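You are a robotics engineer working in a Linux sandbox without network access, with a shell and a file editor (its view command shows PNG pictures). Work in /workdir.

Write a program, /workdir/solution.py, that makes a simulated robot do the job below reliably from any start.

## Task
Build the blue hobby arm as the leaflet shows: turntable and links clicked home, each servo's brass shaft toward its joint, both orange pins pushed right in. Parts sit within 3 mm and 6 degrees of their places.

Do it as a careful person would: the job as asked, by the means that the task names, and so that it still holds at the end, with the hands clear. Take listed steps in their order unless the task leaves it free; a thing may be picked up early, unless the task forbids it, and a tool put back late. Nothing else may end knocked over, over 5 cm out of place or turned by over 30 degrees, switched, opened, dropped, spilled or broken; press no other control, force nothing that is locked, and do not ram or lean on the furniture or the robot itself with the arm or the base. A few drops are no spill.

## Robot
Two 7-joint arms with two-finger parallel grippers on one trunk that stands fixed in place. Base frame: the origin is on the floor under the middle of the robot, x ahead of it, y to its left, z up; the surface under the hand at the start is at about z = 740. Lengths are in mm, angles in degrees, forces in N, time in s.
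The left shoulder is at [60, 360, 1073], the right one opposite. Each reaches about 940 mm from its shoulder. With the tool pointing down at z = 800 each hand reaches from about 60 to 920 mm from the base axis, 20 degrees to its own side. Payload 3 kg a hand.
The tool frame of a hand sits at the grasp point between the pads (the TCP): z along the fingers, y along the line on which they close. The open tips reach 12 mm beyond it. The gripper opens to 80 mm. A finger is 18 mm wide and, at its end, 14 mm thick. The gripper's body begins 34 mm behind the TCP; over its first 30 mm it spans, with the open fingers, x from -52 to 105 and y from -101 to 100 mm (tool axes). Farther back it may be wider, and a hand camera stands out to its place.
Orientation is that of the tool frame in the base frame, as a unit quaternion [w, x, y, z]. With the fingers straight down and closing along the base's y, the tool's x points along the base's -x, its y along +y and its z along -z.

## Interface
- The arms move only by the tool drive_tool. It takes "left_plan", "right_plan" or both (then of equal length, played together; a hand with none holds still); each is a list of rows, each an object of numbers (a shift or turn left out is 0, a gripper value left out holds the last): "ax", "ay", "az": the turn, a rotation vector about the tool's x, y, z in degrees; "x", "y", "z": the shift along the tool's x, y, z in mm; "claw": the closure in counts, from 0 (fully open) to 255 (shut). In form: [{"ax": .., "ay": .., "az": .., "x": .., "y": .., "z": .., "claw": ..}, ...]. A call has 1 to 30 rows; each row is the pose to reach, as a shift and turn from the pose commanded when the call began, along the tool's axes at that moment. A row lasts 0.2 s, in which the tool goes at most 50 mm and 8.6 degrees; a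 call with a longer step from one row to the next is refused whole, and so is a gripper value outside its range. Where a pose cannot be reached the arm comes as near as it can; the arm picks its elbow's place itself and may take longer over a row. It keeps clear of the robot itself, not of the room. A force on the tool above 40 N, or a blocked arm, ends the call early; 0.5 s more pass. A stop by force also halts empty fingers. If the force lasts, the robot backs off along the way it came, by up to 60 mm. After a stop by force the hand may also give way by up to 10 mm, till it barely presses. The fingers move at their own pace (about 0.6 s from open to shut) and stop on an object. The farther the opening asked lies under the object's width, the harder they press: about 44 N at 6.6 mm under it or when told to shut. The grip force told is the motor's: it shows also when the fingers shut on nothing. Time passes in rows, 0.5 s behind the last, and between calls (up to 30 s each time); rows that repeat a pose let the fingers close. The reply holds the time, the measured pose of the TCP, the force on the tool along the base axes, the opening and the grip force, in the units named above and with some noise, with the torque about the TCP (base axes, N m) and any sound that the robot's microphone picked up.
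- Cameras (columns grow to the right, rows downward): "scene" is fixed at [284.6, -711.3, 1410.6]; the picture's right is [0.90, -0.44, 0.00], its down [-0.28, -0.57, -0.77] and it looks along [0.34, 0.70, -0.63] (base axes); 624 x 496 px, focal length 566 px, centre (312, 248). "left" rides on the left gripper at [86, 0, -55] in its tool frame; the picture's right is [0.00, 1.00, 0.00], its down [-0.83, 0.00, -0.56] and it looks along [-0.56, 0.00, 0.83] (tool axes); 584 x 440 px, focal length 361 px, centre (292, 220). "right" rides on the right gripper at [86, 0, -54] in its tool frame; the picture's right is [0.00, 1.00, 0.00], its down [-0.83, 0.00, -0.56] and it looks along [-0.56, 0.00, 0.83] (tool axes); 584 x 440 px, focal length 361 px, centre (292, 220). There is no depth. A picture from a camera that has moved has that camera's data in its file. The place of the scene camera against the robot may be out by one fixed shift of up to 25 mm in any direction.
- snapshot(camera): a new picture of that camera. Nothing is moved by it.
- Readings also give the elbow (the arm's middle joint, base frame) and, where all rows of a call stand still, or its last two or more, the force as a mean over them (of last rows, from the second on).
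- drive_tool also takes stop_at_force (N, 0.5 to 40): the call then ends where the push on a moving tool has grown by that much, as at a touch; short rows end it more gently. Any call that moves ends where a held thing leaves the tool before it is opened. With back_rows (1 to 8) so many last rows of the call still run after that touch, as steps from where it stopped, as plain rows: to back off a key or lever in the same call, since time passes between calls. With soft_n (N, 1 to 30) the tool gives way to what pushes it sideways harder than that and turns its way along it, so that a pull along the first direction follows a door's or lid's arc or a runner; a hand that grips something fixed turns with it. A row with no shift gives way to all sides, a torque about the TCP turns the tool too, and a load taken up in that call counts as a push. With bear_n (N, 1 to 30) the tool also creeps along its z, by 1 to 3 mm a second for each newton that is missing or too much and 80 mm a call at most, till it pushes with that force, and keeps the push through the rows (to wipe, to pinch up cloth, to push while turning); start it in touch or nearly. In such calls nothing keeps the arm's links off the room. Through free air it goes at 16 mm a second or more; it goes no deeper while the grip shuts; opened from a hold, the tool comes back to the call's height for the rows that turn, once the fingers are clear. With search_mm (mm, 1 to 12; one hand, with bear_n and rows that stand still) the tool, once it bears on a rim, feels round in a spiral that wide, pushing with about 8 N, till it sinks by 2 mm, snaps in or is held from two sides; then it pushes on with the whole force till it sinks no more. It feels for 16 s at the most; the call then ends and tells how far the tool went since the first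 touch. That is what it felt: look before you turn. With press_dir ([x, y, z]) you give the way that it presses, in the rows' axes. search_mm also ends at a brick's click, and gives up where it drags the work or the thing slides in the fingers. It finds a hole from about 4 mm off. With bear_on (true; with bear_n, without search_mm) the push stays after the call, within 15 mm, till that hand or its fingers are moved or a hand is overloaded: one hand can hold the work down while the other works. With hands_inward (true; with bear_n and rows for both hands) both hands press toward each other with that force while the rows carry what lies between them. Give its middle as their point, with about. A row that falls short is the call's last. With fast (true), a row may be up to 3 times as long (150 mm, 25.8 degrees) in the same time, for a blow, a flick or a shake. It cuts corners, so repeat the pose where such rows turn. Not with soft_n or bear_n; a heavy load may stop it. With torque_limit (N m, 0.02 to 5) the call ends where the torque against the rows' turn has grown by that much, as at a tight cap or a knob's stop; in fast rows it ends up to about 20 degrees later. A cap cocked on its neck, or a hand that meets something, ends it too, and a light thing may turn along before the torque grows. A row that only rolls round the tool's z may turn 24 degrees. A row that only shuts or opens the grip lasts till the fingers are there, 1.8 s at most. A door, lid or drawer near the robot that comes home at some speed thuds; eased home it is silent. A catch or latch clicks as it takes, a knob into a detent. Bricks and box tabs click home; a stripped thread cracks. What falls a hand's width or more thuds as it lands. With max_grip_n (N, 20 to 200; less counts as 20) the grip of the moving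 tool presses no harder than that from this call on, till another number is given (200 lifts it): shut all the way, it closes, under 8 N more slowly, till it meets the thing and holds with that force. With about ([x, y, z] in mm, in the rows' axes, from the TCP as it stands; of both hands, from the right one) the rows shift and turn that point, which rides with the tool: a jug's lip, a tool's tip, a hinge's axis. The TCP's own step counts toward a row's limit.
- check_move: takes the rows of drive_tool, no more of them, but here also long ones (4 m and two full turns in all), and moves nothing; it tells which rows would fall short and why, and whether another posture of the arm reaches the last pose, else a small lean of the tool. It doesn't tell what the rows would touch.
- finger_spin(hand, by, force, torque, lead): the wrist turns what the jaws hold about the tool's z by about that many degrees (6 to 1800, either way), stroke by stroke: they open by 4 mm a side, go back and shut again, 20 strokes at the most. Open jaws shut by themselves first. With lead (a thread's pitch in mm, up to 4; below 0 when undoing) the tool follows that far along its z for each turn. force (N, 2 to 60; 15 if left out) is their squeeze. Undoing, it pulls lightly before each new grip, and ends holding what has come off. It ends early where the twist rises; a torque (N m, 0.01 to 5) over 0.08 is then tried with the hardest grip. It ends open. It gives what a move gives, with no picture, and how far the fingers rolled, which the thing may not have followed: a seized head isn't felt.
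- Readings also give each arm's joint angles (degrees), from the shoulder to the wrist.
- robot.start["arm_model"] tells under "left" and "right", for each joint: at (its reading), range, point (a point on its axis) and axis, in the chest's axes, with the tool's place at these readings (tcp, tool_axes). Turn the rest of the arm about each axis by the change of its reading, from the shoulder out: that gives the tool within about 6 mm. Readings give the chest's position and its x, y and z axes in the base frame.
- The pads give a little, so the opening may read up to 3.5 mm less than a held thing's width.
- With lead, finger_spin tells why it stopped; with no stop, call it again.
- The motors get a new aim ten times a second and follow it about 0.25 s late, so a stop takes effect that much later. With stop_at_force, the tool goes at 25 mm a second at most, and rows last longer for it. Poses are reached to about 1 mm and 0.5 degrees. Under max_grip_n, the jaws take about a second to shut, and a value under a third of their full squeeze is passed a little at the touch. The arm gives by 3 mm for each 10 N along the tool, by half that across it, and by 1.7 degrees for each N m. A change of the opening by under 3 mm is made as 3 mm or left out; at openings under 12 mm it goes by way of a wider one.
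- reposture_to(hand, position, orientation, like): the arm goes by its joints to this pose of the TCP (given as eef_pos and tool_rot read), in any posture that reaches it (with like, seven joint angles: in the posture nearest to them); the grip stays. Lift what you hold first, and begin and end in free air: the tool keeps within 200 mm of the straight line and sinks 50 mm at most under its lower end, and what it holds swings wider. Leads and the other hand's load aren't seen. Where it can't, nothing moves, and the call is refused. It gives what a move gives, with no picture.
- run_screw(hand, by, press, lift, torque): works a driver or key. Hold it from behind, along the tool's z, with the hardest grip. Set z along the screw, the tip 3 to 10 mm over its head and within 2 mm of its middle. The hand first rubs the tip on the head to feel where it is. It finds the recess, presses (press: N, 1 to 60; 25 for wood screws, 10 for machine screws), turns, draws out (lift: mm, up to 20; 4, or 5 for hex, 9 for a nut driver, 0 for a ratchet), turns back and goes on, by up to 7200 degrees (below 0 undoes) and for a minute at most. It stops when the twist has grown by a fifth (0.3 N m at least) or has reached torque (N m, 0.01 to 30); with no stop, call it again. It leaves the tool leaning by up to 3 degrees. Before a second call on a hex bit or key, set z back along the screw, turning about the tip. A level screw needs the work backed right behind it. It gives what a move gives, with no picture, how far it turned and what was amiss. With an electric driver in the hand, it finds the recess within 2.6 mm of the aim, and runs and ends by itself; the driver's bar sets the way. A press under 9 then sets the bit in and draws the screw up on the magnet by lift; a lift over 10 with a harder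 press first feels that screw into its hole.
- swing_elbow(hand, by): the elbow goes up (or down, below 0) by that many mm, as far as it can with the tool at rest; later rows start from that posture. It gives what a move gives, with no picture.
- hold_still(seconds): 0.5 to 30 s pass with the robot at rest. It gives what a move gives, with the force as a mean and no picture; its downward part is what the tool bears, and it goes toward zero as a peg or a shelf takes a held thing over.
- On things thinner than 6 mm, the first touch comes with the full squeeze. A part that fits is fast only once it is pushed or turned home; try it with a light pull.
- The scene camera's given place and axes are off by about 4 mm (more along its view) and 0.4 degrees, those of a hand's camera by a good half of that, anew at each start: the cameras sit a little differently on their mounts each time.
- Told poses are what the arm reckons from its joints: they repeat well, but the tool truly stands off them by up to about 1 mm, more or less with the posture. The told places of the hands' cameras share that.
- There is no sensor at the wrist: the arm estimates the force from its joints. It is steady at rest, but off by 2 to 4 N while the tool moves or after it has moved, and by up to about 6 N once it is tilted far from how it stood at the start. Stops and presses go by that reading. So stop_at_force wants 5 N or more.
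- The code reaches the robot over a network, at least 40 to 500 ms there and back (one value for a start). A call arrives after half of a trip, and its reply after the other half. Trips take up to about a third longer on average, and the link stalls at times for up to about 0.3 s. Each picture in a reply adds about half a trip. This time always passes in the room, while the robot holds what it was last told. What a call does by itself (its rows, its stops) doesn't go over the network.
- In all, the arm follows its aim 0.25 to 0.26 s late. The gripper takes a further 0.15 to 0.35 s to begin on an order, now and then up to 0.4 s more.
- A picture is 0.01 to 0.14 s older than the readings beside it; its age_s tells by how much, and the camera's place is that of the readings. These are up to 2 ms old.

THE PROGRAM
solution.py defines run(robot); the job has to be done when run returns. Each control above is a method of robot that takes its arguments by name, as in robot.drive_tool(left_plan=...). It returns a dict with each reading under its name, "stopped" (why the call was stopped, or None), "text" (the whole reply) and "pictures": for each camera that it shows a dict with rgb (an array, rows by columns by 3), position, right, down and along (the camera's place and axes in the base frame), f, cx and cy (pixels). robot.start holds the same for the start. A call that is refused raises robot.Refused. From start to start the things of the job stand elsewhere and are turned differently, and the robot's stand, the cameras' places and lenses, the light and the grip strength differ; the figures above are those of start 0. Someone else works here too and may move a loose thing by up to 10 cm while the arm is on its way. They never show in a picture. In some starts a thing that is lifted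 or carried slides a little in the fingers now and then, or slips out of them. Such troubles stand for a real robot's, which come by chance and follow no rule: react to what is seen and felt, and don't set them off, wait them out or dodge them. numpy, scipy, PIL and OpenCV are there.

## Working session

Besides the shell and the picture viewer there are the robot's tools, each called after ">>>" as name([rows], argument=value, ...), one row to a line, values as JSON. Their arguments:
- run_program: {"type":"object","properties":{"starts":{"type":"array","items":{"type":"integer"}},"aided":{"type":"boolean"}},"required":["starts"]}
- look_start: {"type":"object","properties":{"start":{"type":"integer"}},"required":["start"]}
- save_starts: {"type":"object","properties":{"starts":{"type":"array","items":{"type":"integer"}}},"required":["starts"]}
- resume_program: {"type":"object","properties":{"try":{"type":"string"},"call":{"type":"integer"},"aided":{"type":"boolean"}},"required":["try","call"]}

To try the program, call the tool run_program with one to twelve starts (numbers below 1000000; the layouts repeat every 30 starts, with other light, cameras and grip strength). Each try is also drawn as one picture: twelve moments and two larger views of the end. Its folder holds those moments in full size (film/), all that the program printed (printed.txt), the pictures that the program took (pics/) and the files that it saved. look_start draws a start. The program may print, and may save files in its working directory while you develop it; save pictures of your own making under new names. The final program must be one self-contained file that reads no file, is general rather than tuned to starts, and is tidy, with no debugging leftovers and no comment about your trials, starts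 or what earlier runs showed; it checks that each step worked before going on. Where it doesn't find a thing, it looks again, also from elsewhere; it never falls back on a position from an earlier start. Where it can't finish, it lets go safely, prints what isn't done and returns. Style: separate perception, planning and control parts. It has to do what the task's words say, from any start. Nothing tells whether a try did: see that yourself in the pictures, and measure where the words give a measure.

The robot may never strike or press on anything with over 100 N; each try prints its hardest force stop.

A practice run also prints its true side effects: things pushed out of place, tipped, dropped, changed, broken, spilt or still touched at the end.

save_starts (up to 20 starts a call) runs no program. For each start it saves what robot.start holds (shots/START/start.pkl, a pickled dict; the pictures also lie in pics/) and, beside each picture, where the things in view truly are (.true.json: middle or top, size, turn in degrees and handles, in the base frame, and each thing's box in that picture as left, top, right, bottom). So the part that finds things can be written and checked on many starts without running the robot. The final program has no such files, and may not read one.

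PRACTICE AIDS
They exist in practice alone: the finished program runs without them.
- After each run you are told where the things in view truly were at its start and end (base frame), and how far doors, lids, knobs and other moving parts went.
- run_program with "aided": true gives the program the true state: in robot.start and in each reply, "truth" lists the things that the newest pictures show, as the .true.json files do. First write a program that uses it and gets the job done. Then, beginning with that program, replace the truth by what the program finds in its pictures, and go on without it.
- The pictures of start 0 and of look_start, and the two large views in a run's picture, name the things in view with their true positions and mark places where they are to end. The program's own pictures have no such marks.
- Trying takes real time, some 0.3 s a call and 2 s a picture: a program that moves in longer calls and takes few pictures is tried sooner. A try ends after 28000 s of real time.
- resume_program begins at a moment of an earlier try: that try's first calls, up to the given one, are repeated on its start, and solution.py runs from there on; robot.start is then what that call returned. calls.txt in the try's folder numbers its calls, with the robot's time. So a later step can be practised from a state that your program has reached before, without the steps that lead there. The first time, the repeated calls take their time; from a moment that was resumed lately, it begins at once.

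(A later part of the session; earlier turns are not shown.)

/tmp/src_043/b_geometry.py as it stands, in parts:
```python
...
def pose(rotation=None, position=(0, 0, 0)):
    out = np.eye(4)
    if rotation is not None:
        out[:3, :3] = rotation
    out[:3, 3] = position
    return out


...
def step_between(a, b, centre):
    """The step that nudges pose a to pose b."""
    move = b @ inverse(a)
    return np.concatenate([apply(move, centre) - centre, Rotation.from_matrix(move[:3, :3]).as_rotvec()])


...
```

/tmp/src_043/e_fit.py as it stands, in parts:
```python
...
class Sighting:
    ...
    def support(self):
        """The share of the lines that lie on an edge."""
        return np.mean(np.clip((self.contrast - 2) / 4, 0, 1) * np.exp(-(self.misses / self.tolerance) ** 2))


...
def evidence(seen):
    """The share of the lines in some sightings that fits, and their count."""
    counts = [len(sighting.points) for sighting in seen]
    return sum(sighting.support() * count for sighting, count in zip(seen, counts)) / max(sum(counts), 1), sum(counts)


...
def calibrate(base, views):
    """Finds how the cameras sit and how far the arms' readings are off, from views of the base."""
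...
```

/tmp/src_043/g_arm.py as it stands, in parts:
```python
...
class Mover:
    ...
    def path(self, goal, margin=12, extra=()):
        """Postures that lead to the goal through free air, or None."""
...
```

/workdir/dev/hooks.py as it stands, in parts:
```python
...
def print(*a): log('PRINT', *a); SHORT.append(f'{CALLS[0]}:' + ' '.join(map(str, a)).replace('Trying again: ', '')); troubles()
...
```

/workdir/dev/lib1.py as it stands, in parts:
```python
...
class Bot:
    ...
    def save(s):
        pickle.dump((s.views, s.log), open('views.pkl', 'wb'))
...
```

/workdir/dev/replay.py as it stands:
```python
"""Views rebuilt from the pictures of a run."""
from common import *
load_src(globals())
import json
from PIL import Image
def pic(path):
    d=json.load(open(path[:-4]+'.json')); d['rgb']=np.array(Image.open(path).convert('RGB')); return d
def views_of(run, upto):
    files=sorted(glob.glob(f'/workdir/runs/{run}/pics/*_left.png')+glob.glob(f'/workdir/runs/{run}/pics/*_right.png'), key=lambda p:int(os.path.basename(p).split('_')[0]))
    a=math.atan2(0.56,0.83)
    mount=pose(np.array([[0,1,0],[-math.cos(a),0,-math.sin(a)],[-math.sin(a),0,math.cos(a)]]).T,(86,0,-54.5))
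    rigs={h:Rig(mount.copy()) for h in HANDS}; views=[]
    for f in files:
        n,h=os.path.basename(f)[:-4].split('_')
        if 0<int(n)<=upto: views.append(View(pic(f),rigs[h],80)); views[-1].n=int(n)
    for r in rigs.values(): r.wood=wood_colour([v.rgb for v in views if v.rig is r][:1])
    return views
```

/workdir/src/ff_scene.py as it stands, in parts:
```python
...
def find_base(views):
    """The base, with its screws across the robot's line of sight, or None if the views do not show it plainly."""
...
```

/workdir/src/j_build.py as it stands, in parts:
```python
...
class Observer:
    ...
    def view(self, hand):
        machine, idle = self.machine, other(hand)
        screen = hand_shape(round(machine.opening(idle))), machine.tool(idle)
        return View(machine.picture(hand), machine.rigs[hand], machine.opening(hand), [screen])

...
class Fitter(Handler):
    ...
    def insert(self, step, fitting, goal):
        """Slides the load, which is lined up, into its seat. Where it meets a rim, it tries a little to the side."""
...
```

>>> run_program(starts=[120,121,122,123,124,125,126,127,128,129])

```text
start 120: the program ran to its end; ended at 2233 s after 1032 calls; force stops 0; side effects: none; picture: runs/047_start120/film.png
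truly, at the start (base frame, mm): base motor middle [529.0, 177.0, 755.0], turned 86.0 degrees; ring bearing middle [530.0, 70.0, 745.0], turned 128.0 degrees; large servo middle [766.0, 106.0, 760.0], turned 129.0 degrees; small servo middle [578.0, -11.0, 752.0], turned 29.0 degrees; gripper palm middle [880.0, -288.0, 756.0], turned 68.0 degrees; gripper finger middle [718.0, -245.0, 749.0], turned -7.0 degrees; gripper finger middle [533.0, -346.0, 749.0], turned -23.0 degrees; joint pin middle [690.0, -179.0, 748.0], turned -117.0 degrees; joint pin middle [682.0, -69.0, 748.0], turned -94.0 degrees; turntable middle [682.0, 136.0, 766.0], turned -100.0 degrees; upper arm link middle [750.0, 0.0, 759.0], turned 88.0 degrees; forearm link middle [798.0, -144.0, 753.0], turned -155.0 degrees; finger stand middle [615.0, -255.0, 747.0], turned -90.0 degrees; target cup middle [595.0, -410.0, 762.0], turned 90.0 degrees; target cup middle [705.0, -410.0, 762.0], turned 90.0 degrees; target cup middle [595.0, -490.0, 762.0], turned 90.0 degrees
truly, at the end (base frame, mm): ring bearing middle [670.0, 15.0, 765.0], turned 95.0 degrees; large servo middle [688.0, 15.0, 796.0], turned -91.0 degrees; small servo middle [682.0, -13.0, 887.0], turned -91.0 degrees; gripper palm middle [652.0, -106.0, 908.0], turned -91.0 degrees; gripper finger middle [675.0, -132.0, 914.0], turned -89.0 degrees; gripper finger middle [631.0, -131.0, 914.0], turned -88.0 degrees; joint pin middle [645.0, 15.0, 806.0], turned -91.0 degrees; joint pin middle [644.0, -12.0, 894.0], turned -91.0 degrees; turntable middle [670.0, 15.0, 796.0], turned -91.0 degrees; upper arm link middle [669.0, -2.0, 843.0], turned -91.0 degrees; forearm link middle [653.0, -60.0, 884.0], turned -91.0 degrees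; finger stand middle [615.0, -255.0, 747.0], turned -90.0 degrees; target cup middle [595.0, -410.0, 762.0], turned 90.0 degrees; target cup middle [705.0, -410.0, 762.0], turned 90.0 degrees; target cup middle [595.0, -490.0, 762.0], turned 90.0 degrees; link stand middle [785.0, -135.0, 753.0], turned -90.0 degrees
truly, parts that move: white spares box inner wall turns from 90 (shut) to 0 (open) degrees: -0 at the start, -0 to -0 on the way, -0 at the end; white spares box wall top turns from 90 (shut) to 0 (open) degrees: -0 at the start, -0 to -0 on the way, -0 at the end; white spares box right front ear turns from 90 (shut) to 0 (open) degrees: -0 at the start, -0 to -0 on the way, -0 at the end; white spares box right side turns from 90 (shut) to 0 (open) degrees: -0 at the start, -0 to -0 on the way, -0 at the end; white spares box front wall turns from 90 (shut) to 0 (open) degrees: -0 at the start, -0 to -0 on the way, -0 at the end; white spares box right back ear turns from 90 (shut) to 0 (open) degrees: 0 at the start, 0 to 0 on the way, 0 at the end
Trying again: the turntable slipped out.
The arm is built.

start 121: the program ran to its end; ended at 1985 s after 1049 calls; force stops 0; side effects: none; picture: runs/047_start121/film.png
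truly, at the start (base frame, mm): base motor middle [589.0, 139.0, 755.0], turned -72.0 degrees; ring bearing middle [572.0, 19.0, 745.0], turned -91.0 degrees; large servo middle [655.0, 98.0, 760.0], turned -98.0 degrees; small servo middle [603.0, 83.0, 752.0], turned 142.0 degrees; gripper palm middle [511.0, -91.0, 756.0], turned 98.0 degrees; gripper finger middle [666.0, -104.0, 749.0], turned 16.0 degrees; gripper finger middle [404.0, -48.0, 749.0], turned 37.0 degrees; joint pin middle [584.0, -61.0, 748.0], turned -95.0 degrees; joint pin middle [655.0, -176.0, 748.0], turned -100.0 degrees; turntable middle [792.0, 206.0, 766.0], turned -138.0 degrees; upper arm link middle [729.0, 10.0, 756.0], turned -147.0 degrees; forearm link middle [752.0, -129.0, 754.0], turned -77.0 degrees; finger stand middle [615.0, -255.0, 747.0], turned -90.0 degrees; link stand middle [777.0, -148.0, 753.0], turned -90.0 degrees; target cup middle [595.0, -410.0, 762.0], turned 90.0 degrees; target cup middle [705.0, -410.0, 762.0], turned 90.0 degrees
truly, at the end (base frame, mm): large servo middle [688.0, 15.0, 796.0], turned -90.0 degrees; small servo middle [682.0, -12.0, 887.0], turned -90.0 degrees; gripper palm middle [655.0, -106.0, 908.0], turned -89.0 degrees; gripper finger middle [678.0, -131.0, 914.0], turned -89.0 degrees; gripper finger middle [633.0, -132.0, 914.0], turned -89.0 degrees; joint pin middle [645.0, 15.0, 806.0], turned -91.0 degrees; joint pin middle [645.0, -13.0, 894.0], turned -90.0 degrees; turntable middle [670.0, 15.0, 796.0], turned -90.0 degrees; upper arm link middle [669.0, -2.0, 843.0], turned -90.0 degrees; forearm link middle [655.0, -60.0, 884.0], turned -89.0 degrees; finger stand middle [615.0, -255.0, 747.0], turned -90.0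 degrees; link stand middle [777.0, -148.0, 753.0], turned -90.0 degrees; target cup middle [595.0, -410.0, 762.0], turned 90.0 degrees; target cup middle [705.0, -410.0, 762.0], turned 90.0 degrees; hobby arm leaflet middle [929.0, -88.0, 873.0], turned -89.0 degrees; screw pack middle [605.0, 445.0, 748.0], turned -98.0 degrees
truly, parts that move: white spares box inner wall turns from 90 (shut) to 0 (open) degrees: -0 at the start, -0 to -0 on the way, -0 at the end; white spares box wall top turns from 90 (shut) to 0 (open) degrees: -0 at the start, -0 to -0 on the way, -0 at the end; white spares box right front ear turns from 90 (shut) to 0 (open) degrees: -0 at the start, -0 to -0 on the way, -0 at the end; white spares box lid turns from 90 (shut) to 0 (open) degrees: -0 at the start, -0 to -0 on the way, -0 at the end; white spares box right side turns from 90 (shut) to 0 (open) degrees: -0 at the start, -0 to -0 on the way, -0 at the end; white spares box right back ear turns from 90 (shut) to 0 (open) degrees: 0 at the start, 0 to 0 on the way, 0 at the end
Trying again: the right arm stopped: stopped (right hand): the held thing left the tool; the commanded pose is now the measured one.
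Trying again: the forearm slipped out.
The arm is built.

start 122: the program ran to its end; ended at 1938 s after 1016 calls; force stops 0; side effects: none; picture: runs/047_start122/film.png
truly, at the start (base frame, mm): base motor middle [674.0, 278.0, 755.0], turned 89.0 degrees; ring bearing middle [608.0, 220.0, 745.0], turned -90.0 degrees; large servo middle [767.0, 144.0, 760.0], turned 14.0 degrees; small servo middle [524.0, 27.0, 752.0], turned -10.0 degrees; gripper palm middle [548.0, -277.0, 756.0], turned 4.0 degrees; gripper finger middle [566.0, 74.0, 749.0], turned 142.0 degrees; gripper finger middle [549.0, -99.0, 749.0], turned -156.0 degrees; joint pin middle [644.0, -24.0, 748.0], turned -75.0 degrees; joint pin middle [582.0, 11.0, 748.0], turned -60.0 degrees; turntable middle [851.0, 221.0, 766.0], turned 82.0 degrees; upper arm link middle [854.0, 96.0, 759.0], turned 13.0 degrees; forearm link middle [851.0, -120.0, 750.0], turned -88.0 degrees; finger stand middle [665.0, -205.0, 747.0], turned -90.0 degrees; link stand middle [808.0, -112.0, 753.0], turned -103.0 degrees; target cup middle [645.0, -360.0, 762.0], turned 90.0 degrees; target cup middle [755.0, -360.0, 762.0], turned 90.0 degrees
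truly, at the end (base frame, mm): large servo middle [738.0, 65.0, 796.0], turned -90.0 degrees; small servo middle [732.0, 37.0, 887.0], turned -90.0 degrees; gripper palm middle [703.0, -57.0, 908.0], turned -90.0 degrees; gripper finger middle [682.0, -82.0, 914.0], turned -89.0 degrees; gripper finger middle [726.0, -82.0, 914.0], turned -89.0 degrees; joint pin middle [695.0, 65.0, 806.0], turned -91.0 degrees; joint pin middle [695.0, 36.0, 894.0], turned -88.0 degrees; turntable middle [720.0, 65.0, 796.0], turned -90.0 degrees; upper arm link middle [719.0, 48.0, 843.0], turned -90.0 degrees; forearm link middle [704.0, -11.0, 884.0], turned -90.0 degrees; finger stand middle [665.0, -205.0, 747.0], turned -90.0 degrees; link stand middle [808.0, -112.0, 753.0], turned -103.0 degrees; target cup middle [645.0, -360.0, 762.0], turned 90.0 degrees; target cup middle [755.0, -360.0, 762.0], turned 90.0 degrees; target cup middle [645.0, -440.0, 762.0], turned 90.0 degrees; screw pack middle [655.0, 495.0, 748.0], turned -98.0 degrees
truly, parts that move: white spares box right side turns from 90 (shut) to 0 (open) degrees: -0 at the start, -0 to -0 on the way, -0 at the end; white spares box right back ear turns from 90 (shut) to 0 (open) degrees: 0 at the start, 0 to 0 on the way, 0 at the end; white spares box right front ear turns from 90 (shut) to 0 (open) degrees: -0 at the start, -0 to -0 on the way, -0 at the end
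The arm is built.

start 123: the program ran to its end; ended at 1959 s after 999 calls; force stops 0; side effects: none; picture: runs/047_start123/film.png
truly, at the start (base frame, mm): base motor middle [577.0, 148.0, 755.0], turned 171.0 degrees; ring bearing middle [550.0, 263.0, 745.0], turned -86.0 degrees; large servo middle [778.0, 236.0, 760.0], turned 23.0 degrees; small servo middle [574.0, -34.0, 752.0], turned -89.0 degrees; gripper palm middle [831.0, -296.0, 756.0], turned 18.0 degrees; gripper finger middle [409.0, -88.0, 749.0], turned 145.0 degrees; gripper finger middle [717.0, -223.0, 749.0], turned 26.0 degrees; joint pin middle [549.0, 48.0, 748.0], turned -84.0 degrees; joint pin middle [648.0, -12.0, 748.0], turned -105.0 degrees; turntable middle [679.0, 252.0, 766.0], turned 68.0 degrees; upper arm link middle [748.0, 74.0, 759.0], turned -133.0 degrees; forearm link middle [702.0, -109.0, 748.0], turned 91.0 degrees; finger stand middle [615.0, -205.0, 747.0], turned -90.0 degrees; screw pack middle [605.0, 495.0, 748.0], turned -98.0 degrees; target cup middle [595.0, -360.0, 762.0], turned 90.0 degrees; link stand middle [785.0, -85.0, 753.0], turned -90.0 degrees
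truly, at the end (base frame, mm): large servo middle [688.0, 65.0, 796.0], turned -91.0 degrees; small servo middle [682.0, 37.0, 887.0], turned -91.0 degrees; gripper palm middle [654.0, -56.0, 908.0], turned -87.0 degrees; gripper finger middle [632.0, -82.0, 914.0], turned -88.0 degrees; gripper finger middle [677.0, -80.0, 914.0], turned -87.0 degrees; joint pin middle [645.0, 66.0, 806.0], turned -92.0 degrees; joint pin middle [644.0, 37.0, 894.0], turned -89.0 degrees; turntable middle [670.0, 65.0, 796.0], turned -91.0 degrees; upper arm link middle [669.0, 48.0, 843.0], turned -90.0 degrees; forearm link middle [653.0, -10.0, 884.0], turned -90.0 degrees; finger stand middle [615.0, -205.0, 747.0], turned -90.0 degrees; screw pack middle [605.0, 495.0, 748.0], turned -98.0 degrees; target cup middle [595.0, -360.0, 762.0], turned 90.0 degrees; target cup middle [705.0, -360.0, 762.0], turned 90.0 degrees; link stand middle [785.0, -85.0, 753.0], turned -90.0 degrees; grease tin middle [725.0, 500.0, 748.0], turned -80.0 degrees
truly, parts that move: white spares box inner wall turns from 90 (shut) to 0 (open) degrees: -0 at the start, -0 to -0 on the way, -0 at the end; white spares box right front ear turns from 90 (shut) to 0 (open) degrees: -0 at the start, -0 to -0 on the way, -0 at the end; white spares box right side turns from 90 (shut) to 0 (open) degrees: -0 at the start, -0 to -0 on the way, -0 at the end
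The arm is built.

start 124: the program ran to its end; ended at 2276 s after 1117 calls; force stops 0; side effects: none; picture: runs/047_start124/film.png
truly, at the start (base frame, mm): base motor middle [457.0, 134.0, 755.0], turned -14.0 degrees; ring bearing middle [546.0, 30.0, 745.0], turned -95.0 degrees; large servo middle [825.0, 50.0, 760.0], turned -12.0 degrees; small servo middle [595.0, -117.0, 752.0], turned 142.0 degrees; gripper palm middle [839.0, -407.0, 756.0], turned -51.0 degrees; gripper finger middle [653.0, -213.0, 749.0], turned 51.0 degrees; gripper finger middle [642.0, -155.0, 749.0], turned -165.0 degrees; joint pin middle [561.0, -64.0, 748.0], turned -122.0 degrees; joint pin middle [530.0, -186.0, 748.0], turned -64.0 degrees; turntable middle [673.0, 97.0, 766.0], turned 168.0 degrees; upper arm link middle [781.0, -90.0, 768.0], turned 173.0 degrees; forearm link middle [735.0, -221.0, 752.0], turned 19.0 degrees; finger stand middle [615.0, -305.0, 747.0], turned -90.0 degrees; screw pack middle [605.0, 395.0, 748.0], turned -98.0 degrees; link stand middle [785.0, -185.0, 753.0], turned -90.0 degrees; target cup middle [595.0, -460.0, 762.0], turned 90.0 degrees
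truly, at the end (base frame, mm): large servo middle [688.0, -35.0, 796.0], turned -90.0 degrees; small servo middle [682.0, -63.0, 887.0], turned -90.0 degrees; gripper palm middle [654.0, -156.0, 908.0], turned -92.0 degrees; gripper finger middle [632.0, -181.0, 914.0], turned -91.0 degrees; gripper finger middle [675.0, -182.0, 914.0], turned -91.0 degrees; joint pin middle [645.0, -35.0, 806.0], turned -93.0 degrees; joint pin middle [645.0, -63.0, 894.0], turned -88.0 degrees; turntable middle [670.0, -35.0, 796.0], turned -90.0 degrees; upper arm link middle [669.0, -52.0, 843.0], turned -90.0 degrees; forearm link middle [654.0, -111.0, 884.0], turned -89.0 degrees; finger stand middle [615.0, -305.0, 747.0], turned -90.0 degrees; screw pack middle [605.0, 395.0, 748.0], turned -98.0 degrees; link stand middle [785.0, -185.0, 753.0], turned -90.0 degrees; target cup middle [595.0, -460.0, 762.0], turned 90.0 degrees; target cup middle [705.0, -460.0, 762.0], turned 90.0 degrees; white spares box right front ear middle [569.0, 503.0, 741.0], turned to -0.0 degrees (shut 90.0, open 0.0)
truly, parts that move: white spares box inner wall turns from 90 (shut) to 0 (open) degrees: -0 at the start, -0 to -0 on the way, -0 at the end; white spares box wall top turns from 90 (shut) to 0 (open) degrees: -0 at the start, -0 to -0 on the way, -0 at the end; white spares box right front ear turns from 90 (shut) to 0 (open) degrees: -0 at the start, -0 to -0 on the way, -0 at the end; white spares box right side turns from 90 (shut) to 0 (open) degrees: -0 at the start, -0 to -0 on the way, -0 at the end; white spares box front wall turns from 90 (shut) to 0 (open) degrees: -0 at the start, -0 to -0 on the way, -0 at the end
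Trying again: the ring bearing is not where it was.
Trying again: the large servo slipped out.
Trying again: the upper arm has slid in the jaws.
Trying again: the gripper finger is not where it was.
The arm is built.

start 125: the program ran to its end; ended at 2260 s after 995 calls; force stops 0; side effects: none; picture: runs/047_start125/film.png
truly, at the start (base frame, mm): base motor middle [523.0, 123.0, 755.0], turned 157.0 degrees; ring bearing middle [319.0, 92.0, 745.0], turned 97.0 degrees; large servo middle [733.0, 96.0, 760.0], turned 118.0 degrees; small servo middle [633.0, -138.0, 752.0], turned 44.0 degrees; gripper palm middle [406.0, 40.0, 756.0], turned 169.0 degrees; gripper finger middle [615.0, -84.0, 749.0], turned 164.0 degrees; gripper finger middle [491.0, -320.0, 749.0], turned -63.0 degrees; joint pin middle [506.0, -50.0, 748.0], turned -120.0 degrees; joint pin middle [511.0, -120.0, 748.0], turned -57.0 degrees; turntable middle [693.0, 206.0, 766.0], turned 73.0 degrees; upper arm link middle [751.0, -19.0, 759.0], turned -54.0 degrees; forearm link middle [743.0, -259.0, 753.0], turned -178.0 degrees; finger stand middle [565.0, -255.0, 747.0], turned -90.0 degrees; target cup middle [655.0, -410.0, 762.0], turned 90.0 degrees; target cup middle [545.0, -410.0, 762.0], turned 90.0 degrees; screw pack middle [555.0, 445.0, 748.0], turned -98.0 degrees
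truly, at the end (base frame, mm): large servo middle [638.0, 15.0, 796.0], turned -91.0 degrees; small servo middle [632.0, -14.0, 887.0], turned -90.0 degrees; gripper palm middle [604.0, -106.0, 908.0], turned -90.0 degrees; gripper finger middle [582.0, -132.0, 914.0], turned -90.0 degrees; gripper finger middle [626.0, -132.0, 914.0], turned -90.0 degrees; joint pin middle [595.0, 15.0, 806.0], turned -95.0 degrees; joint pin middle [595.0, -13.0, 894.0], turned -90.0 degrees; turntable middle [620.0, 15.0, 796.0], turned -90.0 degrees; upper arm link middle [619.0, -2.0, 843.0], turned -90.0 degrees; forearm link middle [604.0, -60.0, 884.0], turned -90.0 degrees; finger stand middle [565.0, -255.0, 747.0], turned -90.0 degrees; target cup middle [655.0, -410.0, 762.0], turned 90.0 degrees; target cup middle [545.0, -410.0, 762.0], turned 90.0 degrees; screw pack middle [555.0, 445.0, 748.0], turned -98.0 degrees; grease tin middle [675.0, 450.0, 748.0], turned -80.0 degrees; link stand middle [739.0, -173.0, 753.0], turned -89.0 degrees
truly, parts that move: white spares box right side turns from 90 (shut) to 0 (open) degrees: -0 at the start, -0 to -0 on the way, -0 at the end; white spares box inner wall turns from 90 (shut) to 0 (open) degrees: -0 at the start, -0 to -0 on the way, -0 at the end; white spares box right front ear turns from 90 (shut) to 0 (open) degrees: -0 at the start, -0 to -0 on the way, -0 at the end; white spares box front wall turns from 90 (shut) to 0 (open) degrees: -0 at the start, -0 to -0 on the way, -0 at the end; white spares box right back ear turns from 90 (shut) to 0 (open) degrees: 0 at the start, 0 to 0 on the way, 0 at the end; white spares box right lid wing turns from 90 (shut) to 0 (open) degrees: 0 at the start, 0 to 0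 on the way, 0 at the end; white spares box wall top turns from 90 (shut) to 0 (open) degrees: -0 at the start, -0 to -0 on the way, -0 at the end
The arm is built.

start 126: the program ran to its end; ended at 1244 s after 527 calls; force stops 0; side effects: none; picture: runs/047_start126/film.png
truly, at the start (base frame, mm): base motor middle [623.0, -169.0, 755.0], turned -110.0 degrees; ring bearing middle [481.0, -32.0, 745.0], turned 39.0 degrees; large servo middle [760.0, 251.0, 760.0], turned -145.0 degrees; small servo middle [583.0, 50.0, 752.0], turned -126.0 degrees; gripper palm middle [717.0, 170.0, 756.0], turned 1.0 degrees; gripper finger middle [681.0, -54.0, 749.0], turned -146.0 degrees; gripper finger middle [611.0, -277.0, 752.0], turned -165.0 degrees; joint pin middle [512.0, 50.0, 748.0], turned -105.0 degrees; joint pin middle [704.0, -126.0, 748.0], turned -110.0 degrees; turntable middle [557.0, 241.0, 766.0], turned -180.0 degrees; upper arm link middle [845.0, 64.0, 759.0], turned -98.0 degrees; forearm link middle [785.0, -103.0, 764.0], turned -90.0 degrees; target cup middle [595.0, -360.0, 762.0], turned 90.0 degrees; target cup middle [595.0, -440.0, 762.0], turned 90.0 degrees; target cup middle [705.0, -360.0, 762.0], turned 90.0 degrees; finger stand middle [668.0, -251.0, 747.0], turned -82.0 degrees
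truly, at the end (base frame, mm): large servo middle [688.0, 65.0, 796.0], turned -90.0 degrees; small servo middle [583.0, 50.0, 752.0], turned -126.0 degrees; gripper palm middle [410.0, -152.0, 756.0], turned -60.0 degrees; gripper finger middle [411.0, 192.0, 749.0], turned -121.0 degrees; gripper finger middle [611.0, -277.0, 752.0], turned -165.0 degrees; joint pin middle [512.0, 50.0, 748.0], turned -105.0 degrees; joint pin middle [393.0, 65.0, 748.0], turned -30.0 degrees; turntable middle [670.0, 65.0, 796.0], turned -90.0 degrees; upper arm link middle [557.0, -131.0, 759.0], turned -150.0 degrees; forearm link middle [785.0, -103.0, 764.0], turned -90.0 degrees; target cup middle [595.0, -360.0, 762.0], turned 90.0 degrees; target cup middle [595.0, -440.0, 762.0], turned 90.0 degrees; target cup middle [705.0, -360.0, 762.0], turned 90.0 degrees; finger stand middle [668.0, -251.0, 747.0], turned -82.0 degrees; target cup middle [705.0, -440.0, 762.0], turned 90.0 degrees; screw pack middle [605.0, 495.0, 748.0], turned -98.0 degrees
truly, parts that move: white spares box right front ear turns from 90 (shut) to 0 (open) degrees: -0 at the start, -0 to -0 on the way, -0 at the end; white spares box right side turns from 90 (shut) to 0 (open) degrees: -0 at the start, -0 to -0 on the way, -0 at the end; white spares box right back ear turns from 90 (shut) to 0 (open) degrees: 0 at the start, 0 to 0 on the way, 0 at the end; white spares box inner wall turns from 90 (shut) to 0 (open) degrees: -0 at the start, -0 to -0 on the way, -0 at the end
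Trying again: the small servo is not where it was.
Trying again: the base motor is not where it was.
Trying again: the base motor is not where it was.
Trying again: the base motor is not where it was.
Trying again: the ring bearing is not where it was.
Trying again: the large servo lies otherwise than it seemed.
Trying again: the upper arm is not where it was.
Trying again: the upper arm has slid in the jaws.
Trying again: the upper arm is not where it was.
Trying again: the upper arm is not where it was.
Trying again: the upper arm is not where it was.
Trying again: the upper arm is not where it was.
Trying again: the upper arm is not where it was.
Trying again: the upper arm is not where it was.
Trying again: the upper arm is not where it was.
Trying again: the upper arm is not where it was.
Not done: the upper arm could not be fitted. Still to be fitted: upper arm, joint pin, forearm, joint pin, small servo, gripper palm, gripper finger, gripper finger.

start 127: the program ran to its end; ended at 2286 s after 983 calls; force stops 1, the hardest at 40 N; side effects: none; picture: runs/047_start127/film.png
truly, at the start (base frame, mm): base motor middle [564.0, 94.0, 755.0], turned -171.0 degrees; ring bearing middle [458.0, 114.0, 745.0], turned 63.0 degrees; large servo middle [813.0, 170.0, 760.0], turned -130.0 degrees; small servo middle [518.0, -44.0, 752.0], turned -45.0 degrees; gripper palm middle [725.0, -189.0, 756.0], turned 91.0 degrees; gripper finger middle [605.0, 199.0, 749.0], turned 69.0 degrees; gripper finger middle [437.0, -46.0, 749.0], turned -94.0 degrees; joint pin middle [501.0, 18.0, 748.0], turned -98.0 degrees; joint pin middle [697.0, -6.0, 748.0], turned -101.0 degrees; turntable middle [712.0, 234.0, 766.0], turned -115.0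 degrees; upper arm link middle [783.0, 81.0, 762.0], turned 163.0 degrees; forearm link middle [810.0, -41.0, 752.0], turned 6.0 degrees; target cup middle [595.0, -310.0, 762.0], turned 90.0 degrees; finger stand middle [615.0, -155.0, 747.0], turned -90.0 degrees; target cup middle [705.0, -310.0, 762.0], turned 90.0 degrees; target cup middle [595.0, -390.0, 762.0], turned 90.0 degrees
truly, at the end (base frame, mm): small servo middle [681.0, 88.0, 887.0], turned -90.0 degrees; gripper palm middle [654.0, -6.0, 908.0], turned -90.0 degrees; gripper finger middle [675.0, -31.0, 914.0], turned -90.0 degrees; gripper finger middle [632.0, -30.0, 914.0], turned -90.0 degrees; joint pin middle [645.0, 115.0, 806.0], turned -91.0 degrees; joint pin middle [645.0, 87.0, 894.0], turned -89.0 degrees; turntable middle [670.0, 115.0, 796.0], turned -90.0 degrees; upper arm link middle [669.0, 98.0, 843.0], turned -90.0 degrees; forearm link middle [654.0, 40.0, 884.0], turned -90.0 degrees; target cup middle [595.0, -310.0, 762.0], turned 90.0 degrees; finger stand middle [615.0, -155.0, 747.0], turned -90.0 degrees; target cup middle [705.0, -310.0, 762.0], turned 90.0 degrees; target cup middle [595.0, -390.0, 762.0], turned 90.0 degrees; target cup middle [705.0, -390.0, 762.0], turned 90.0 degrees; grease tin middle [725.0, 550.0, 748.0], turned -80.0 degrees; link stand middle [785.0, -35.0, 753.0], turned -90.0 degrees
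truly, parts that move: white spares box right back ear turns from 90 (shut) to 0 (open) degrees: 0 at the start, 0 to 0 on the way, 0 at the end; white spares box right side turns from 90 (shut) to 0 (open) degrees: -0 at the start, -0 to -0 on the way, -0 at the end; white spares box right front ear turns from 90 (shut) to 0 (open) degrees: -0 at the start, -0 to -0 on the way, -0 at the end
The arm is built.

start 128: the program ran to its end; ended at 1914 s after 1006 calls; force stops 0; side effects: none; picture: runs/047_start128/film.png
truly, at the start (base frame, mm): base motor middle [566.0, 95.0, 755.0], turned 97.0 degrees; ring bearing middle [473.0, 18.0, 745.0], turned 67.0 degrees; large servo middle [705.0, 136.0, 760.0], turned -5.0 degrees; small servo middle [492.0, -90.0, 752.0], turned 178.0 degrees; gripper palm middle [660.0, -140.0, 756.0], turned 61.0 degrees; gripper finger middle [536.0, -215.0, 749.0], turned -156.0 degrees; gripper finger middle [570.0, -76.0, 749.0], turned -34.0 degrees; joint pin middle [535.0, -122.0, 748.0], turned -91.0 degrees; joint pin middle [580.0, -162.0, 748.0], turned -92.0 degrees; turntable middle [604.0, 190.0, 766.0], turned -107.0 degrees; upper arm link middle [731.0, -17.0, 762.0], turned 140.0 degrees; forearm link middle [743.0, -127.0, 753.0], turned -32.0 degrees; screw pack middle [555.0, 445.0, 748.0], turned -98.0 degrees; finger stand middle [565.0, -255.0, 747.0], turned -90.0 degrees; grease tin middle [675.0, 450.0, 748.0], turned -80.0 degrees; target cup middle [545.0, -410.0, 762.0], turned 90.0 degrees
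truly, at the end (base frame, mm): large servo middle [638.0, 15.0, 796.0], turned -90.0 degrees; small servo middle [632.0, -13.0, 887.0], turned -90.0 degrees; gripper palm middle [605.0, -106.0, 908.0], turned -91.0 degrees; gripper finger middle [625.0, -132.0, 914.0], turned -94.0 degrees; gripper finger middle [582.0, -131.0, 914.0], turned -92.0 degrees; joint pin middle [595.0, 15.0, 806.0], turned -93.0 degrees; joint pin middle [595.0, -13.0, 894.0], turned -90.0 degrees; turntable middle [620.0, 15.0, 796.0], turned -90.0 degrees; upper arm link middle [619.0, -2.0, 843.0], turned -90.0 degrees; forearm link middle [605.0, -60.0, 884.0], turned -89.0 degrees; screw pack middle [555.0, 445.0, 748.0], turned -98.0 degrees; finger stand middle [565.0, -255.0, 747.0], turned -90.0 degrees; target cup middle [545.0, -410.0, 762.0], turned 90.0 degrees; target cup middle [655.0, -410.0, 762.0], turned 90.0 degrees; white spares box right side middle [606.0, 553.0, 741.0], turned to -0.0 degrees (shut 90.0, open 0.0); white spares box right front ear middle [519.0, 553.0, 741.0], turned to -0.0 degrees (shut 90.0, open 0.0)
truly, parts that move: white spares box inner wall turns from 90 (shut) to 0 (open) degrees: -0 at the start, -0 to -0 on the way, -0 at the end; white spares box wall top turns from 90 (shut) to 0 (open) degrees: -0 at the start, -0 to -0 on the way, -0 at the end; white spares box right front ear turns from 90 (shut) to 0 (open) degrees: -0 at the start, -0 to -0 on the way, -0 at the end; white spares box right side turns from 90 (shut) to 0 (open) degrees: -0 at the start, -0 to -0 on the way, -0 at the end; white spares box front wall turns from 90 (shut) to 0 (open) degrees: -0 at the start, -0 to -0 on the way, -0 at the end; white spares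 box right lid wing turns from 90 (shut) to 0 (open) degrees: 0 at the start, 0 to 0 on the way, 0 at the end
Trying again: the forearm has slid in the jaws.
Trying again: the gripper palm has slid in the jaws.
The arm is built.

start 129: the program ran to its end; ended at 1777 s after 967 calls; force stops 0; side effects: none; picture: runs/047_start129/film.png
truly, at the start (base frame, mm): base motor middle [653.0, -148.0, 755.0], turned -25.0 degrees; ring bearing middle [562.0, 135.0, 745.0], turned 154.0 degrees; large servo middle [759.0, 102.0, 760.0], turned 74.0 degrees; small servo middle [497.0, -19.0, 752.0], turned -158.0 degrees; gripper palm middle [746.0, -432.0, 756.0], turned 159.0 degrees; gripper finger middle [604.0, -242.0, 749.0], turned 177.0 degrees; gripper finger middle [645.0, -353.0, 749.0], turned -178.0 degrees; joint pin middle [448.0, -125.0, 748.0], turned -100.0 degrees; joint pin middle [429.0, -176.0, 748.0], turned -113.0 degrees; turntable middle [672.0, 111.0, 766.0], turned -102.0 degrees; upper arm link middle [718.0, -17.0, 759.0], turned 52.0 degrees; forearm link middle [759.0, -146.0, 752.0], turned 133.0 degrees; finger stand middle [565.0, -305.0, 747.0], turned -90.0 degrees; target cup middle [545.0, -460.0, 762.0], turned 90.0 degrees; target cup middle [655.0, -460.0, 762.0], turned 90.0 degrees; target cup middle [545.0, -540.0, 762.0], turned 90.0 degrees
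truly, at the end (base frame, mm): large servo middle [638.0, -35.0, 796.0], turned -89.0 degrees; small servo middle [632.0, -63.0, 887.0], turned -89.0 degrees; gripper palm middle [605.0, -156.0, 908.0], turned -89.0 degrees; gripper finger middle [627.0, -180.0, 914.0], turned -89.0 degrees; gripper finger middle [583.0, -181.0, 914.0], turned -89.0 degrees; joint pin middle [595.0, -35.0, 806.0], turned -93.0 degrees; joint pin middle [595.0, -63.0, 894.0], turned -90.0 degrees; turntable middle [620.0, -35.0, 796.0], turned -90.0 degrees; upper arm link middle [619.0, -52.0, 843.0], turned -90.0 degrees; forearm link middle [604.0, -110.0, 884.0], turned -90.0 degrees; finger stand middle [565.0, -305.0, 747.0], turned -90.0 degrees; target cup middle [545.0, -460.0, 762.0], turned 90.0 degrees; target cup middle [655.0, -460.0, 762.0], turned 90.0 degrees; target cup middle [545.0, -540.0, 762.0], turned 90.0 degrees; screw pack middle [555.0, 395.0, 748.0], turned -98.0 degrees; link stand middle [735.0, -185.0, 753.0], turned -90.0 degrees
truly, parts that move: white spares box inner wall turns from 90 (shut) to 0 (open) degrees: -0 at the start, -0 to -0 on the way, -0 at the end; white spares box wall top turns from 90 (shut) to 0 (open) degrees: -0 at the start, -0 to -0 on the way, -0 at the end; white spares box front wall turns from 90 (shut) to 0 (open) degrees: -0 at the start, -0 to -0 on the way, -0 at the end; white spares box right front ear turns from 90 (shut) to 0 (open) degrees: -0 at the start, -0 to -0 on the way, -0 at the end; white spares box right side turns from 90 (shut) to 0 (open) degrees: -0 at the start, -0 to -0 on the way, -0 at the end
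Trying again: the base motor is not where it was.
The arm is built.
```

View /workdir/runs/047_start126/film.png

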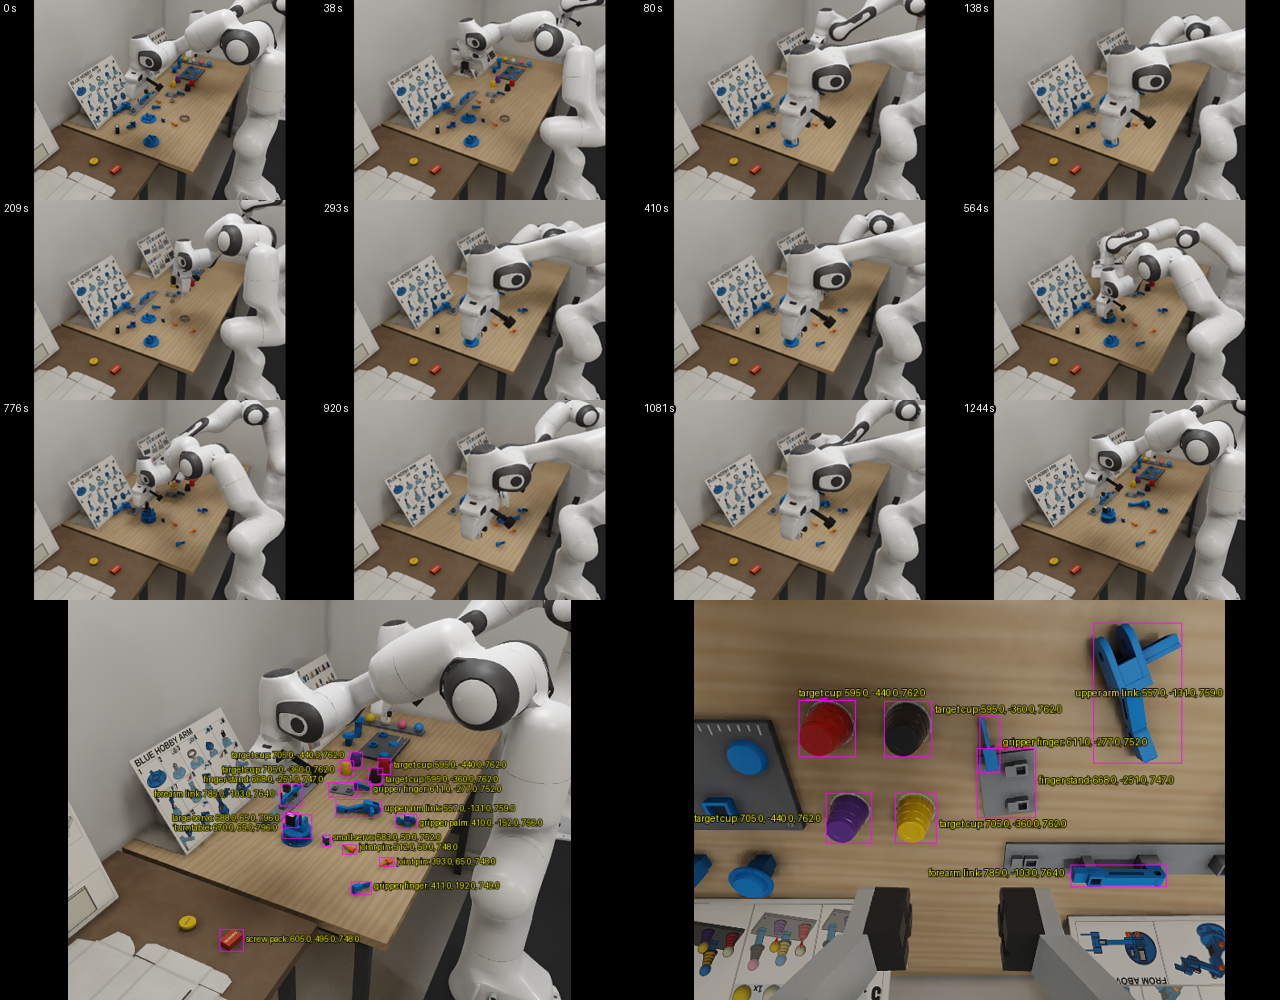

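```bash
cd /workdir; ls runs/047_start126/pics | grep png | sort -n | tr '\n' ' ' | sed 's/.png//g; s/_right/r/g; s/_left/l/g'; echo; ls dev; cat dev/common.py
```

```text
000l 000r 000_scene 003r 009l 012l 014l 017l 019l 022l 025l 027l 030l 032l 036l 041r 044r 046r 049r 051r 053r 056r 060r 062r 065r 067r 071r 074r 077r 082r 098l 101l 103l 105l 108l 110l 113l 117l 132r 135r 138r 150r 152r 156r 158r 160r 162r 164r 167r 169r 171r 173r 176r 178r 180r 182r 185r 187r 190r 193r 203r 204l 227l 229l 234r 237r 239r 241r 243r 246r 248r 254l 264l 265r 286l 288l 291l 293l 296l 306l 307r 331l 334l 338l 359l 364l 368l 370l 373l 375l 377l 380l 388l 389r 424l 426l 428l 430l 434l 447r 449r 451r 454r 456r 459r 461r 463r 465r 467r 470r 480r 481l 490r 492r 495r 497r 499r 501r 503r 505r 507r 509r 511r 513r 515r 518r 520r 522r 524r 526r 528r 530r 532r 534r 536r 538r 541r 543r 545r 547r 549r 551r 553r 555r 557r 559r 561r 563r 566r 568r 570r 572r 574r 576r 578r 
b1.py
b2.py
collect.py
common.py
cp000.pkl
creepstat.py
ed.py
endstat.py
evol.py
exp1.py
eyes.pkl
f_base.py
f_fore.py
f_palm.py
f_small.py
f_turn.py
f_upper.py
fitdims.py
holds.py
holds2.py
hooks.py
lg.sh
lg2.sh
lib0.py
lib1.py
mem.py
mk.sh
o1.txt
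o2.txt
off.py
ortho.py
p1.py
p2.py
p3.py
p4.py
p5.py
palmstat.py
prof.out
q1.py
q2.py
q3.py
q4.py
q5.py
q6.py
replay.py
rests.py
sheet.py
sim.py
ssheet.py
t1.py
t18.py
t18b.py
t18c.py
t18d.py
t2.py
t3.py
t4.py
t5.py
t6.py
t7.py
t8.py
t9.py
t_small.py
t_way.py
things0.pkl
things12.pkl
things15.pkl
things19.pkl
things2.pkl
things20.pkl
things25.pkl
things29.pkl
things3.pkl
things6.pkl
things9.pkl
top.py
w.sh
world0.pkl
world12.pkl
world15.pkl
world19.pkl
world2.pkl
world20.pkl
world25.pkl
world29.pkl
world3.pkl
world6.pkl
world9.pkl
import sys, glob, pickle, os, time
sys.path.insert(0, '/workdir/dev')
from sheet import sheet, label
import numpy as np
np.set_printoptions(precision=2, suppress=True, linewidth=200)
def load_src(g, upto='z'):
    for f in sorted(glob.glob('/workdir/src/*.py')):
        if os.path.basename(f)[0] <= upto:
            exec(compile(open(f).read(), f, 'exec'), g)
```

```bash
cd /workdir; export OMP_NUM_THREADS=1 OPENBLAS_NUM_THREADS=1; cat > /tmp/t3.py <<'E'
import sys; sys.path.insert(0,'/workdir/dev')
from replay import *
run=sys.argv[1]; upto=int(sys.argv[2])
views=views_of(run,upto)
print(len(views))
base=find_base(views[:2]); print(base.pose[:3,3])
seen=calibrate(base,views)
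print('base',base.pose[:3,3],'good',0.78*evidence(seen)[0])
for s in seen: print(s.view.n,'r' if s.view.rig is views[0].rig else 'l',len(s.points),round(s.support(),2),s.wobble[:3].round(2),np.percentile(s.contrast,50).round())
for rig in dict.fromkeys(v.rig for v in views): print(step_between(rig.told_mount,rig.mount,rig.told_mount[:3,3])*[1,1,1,57.3,57.3,57.3],rig.offset)
pickle.dump([r.__dict__ for r in dict.fromkeys(v.rig for v in views)],open('/tmp/rigs.pkl','wb'))
E
python3 /tmp/t3.py 047_start126 65; python3 -c "
import sys; sys.path.insert(0,'dev')
from PIL import Image
fs=['497_right','499_right','501_right','503_right','505_right','428_left']
m=Image.new('RGB',(584*3,880))
for i,f in enumerate(fs): m.paste(Image.open(f'runs/047_start126/pics/{f}.png'),(584*(i%3),440*(i//3)))
m.save('m.png')"
```

```text
22
[663.91  68.13 740.  ]
base [667.58  65.96 740.  ] good 0.31854746114544213
3 r 258 0.74 [0.26 0.03 0.29] 41.0
9 l 386 0.74 [-0.1  -0.5  -0.28] 29.0
12 l 257 0.7 [0.45 0.31 0.23] 31.0
14 l 404 0.8 [-0.08  0.    0.07] 24.0
17 l 257 0.38 [ 0.25 -0.06  0.13] 29.0
19 l 388 0.3 [ 0.1   0.08 -0.08] 21.0
22 l 314 0.22 [-0.01  0.08 -0.01] 6.0
25 l 336 0.22 [-0.07 -0.2  -0.05] 6.0
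27 l 770 0.81 [ 0.16  0.24 -0.09] 24.0
30 l 776 0.24 [ 0.09 -0.    0.1 ] 8.0
32 l 792 0.16 [ 0.02 -0.02  0.01] 3.0
36 l 777 0.32 [ 0.01 -0.45 -0.04] 14.0
41 r 393 0.47 [ 0.48 -0.26  0.02] 33.0
49 r 251 0.52 [ 0.33 -0.17 -0.11] 39.0
51 r 252 0.63 [ 0.28 -0.27 -0.39] 39.0
53 r 393 0.24 [ 0.15 -0.02 -0.07] 8.0
56 r 187 0.21 [-0.03  0.    0.  ] 9.0
62 r 770 0.28 [-0.03  0.03  0.06] 13.0
65 r 773 0.28 [-0.05 -0.16 -0.16] 9.0
[ 0.38  0.32 -0.28  0.03 -0.07 -0.27] [-0.19 -0.11 -0.2 ]
[-2.12 -0.36  1.11  0.   -0.25  0.37] [ 0.19  0.11 -0.07]
```

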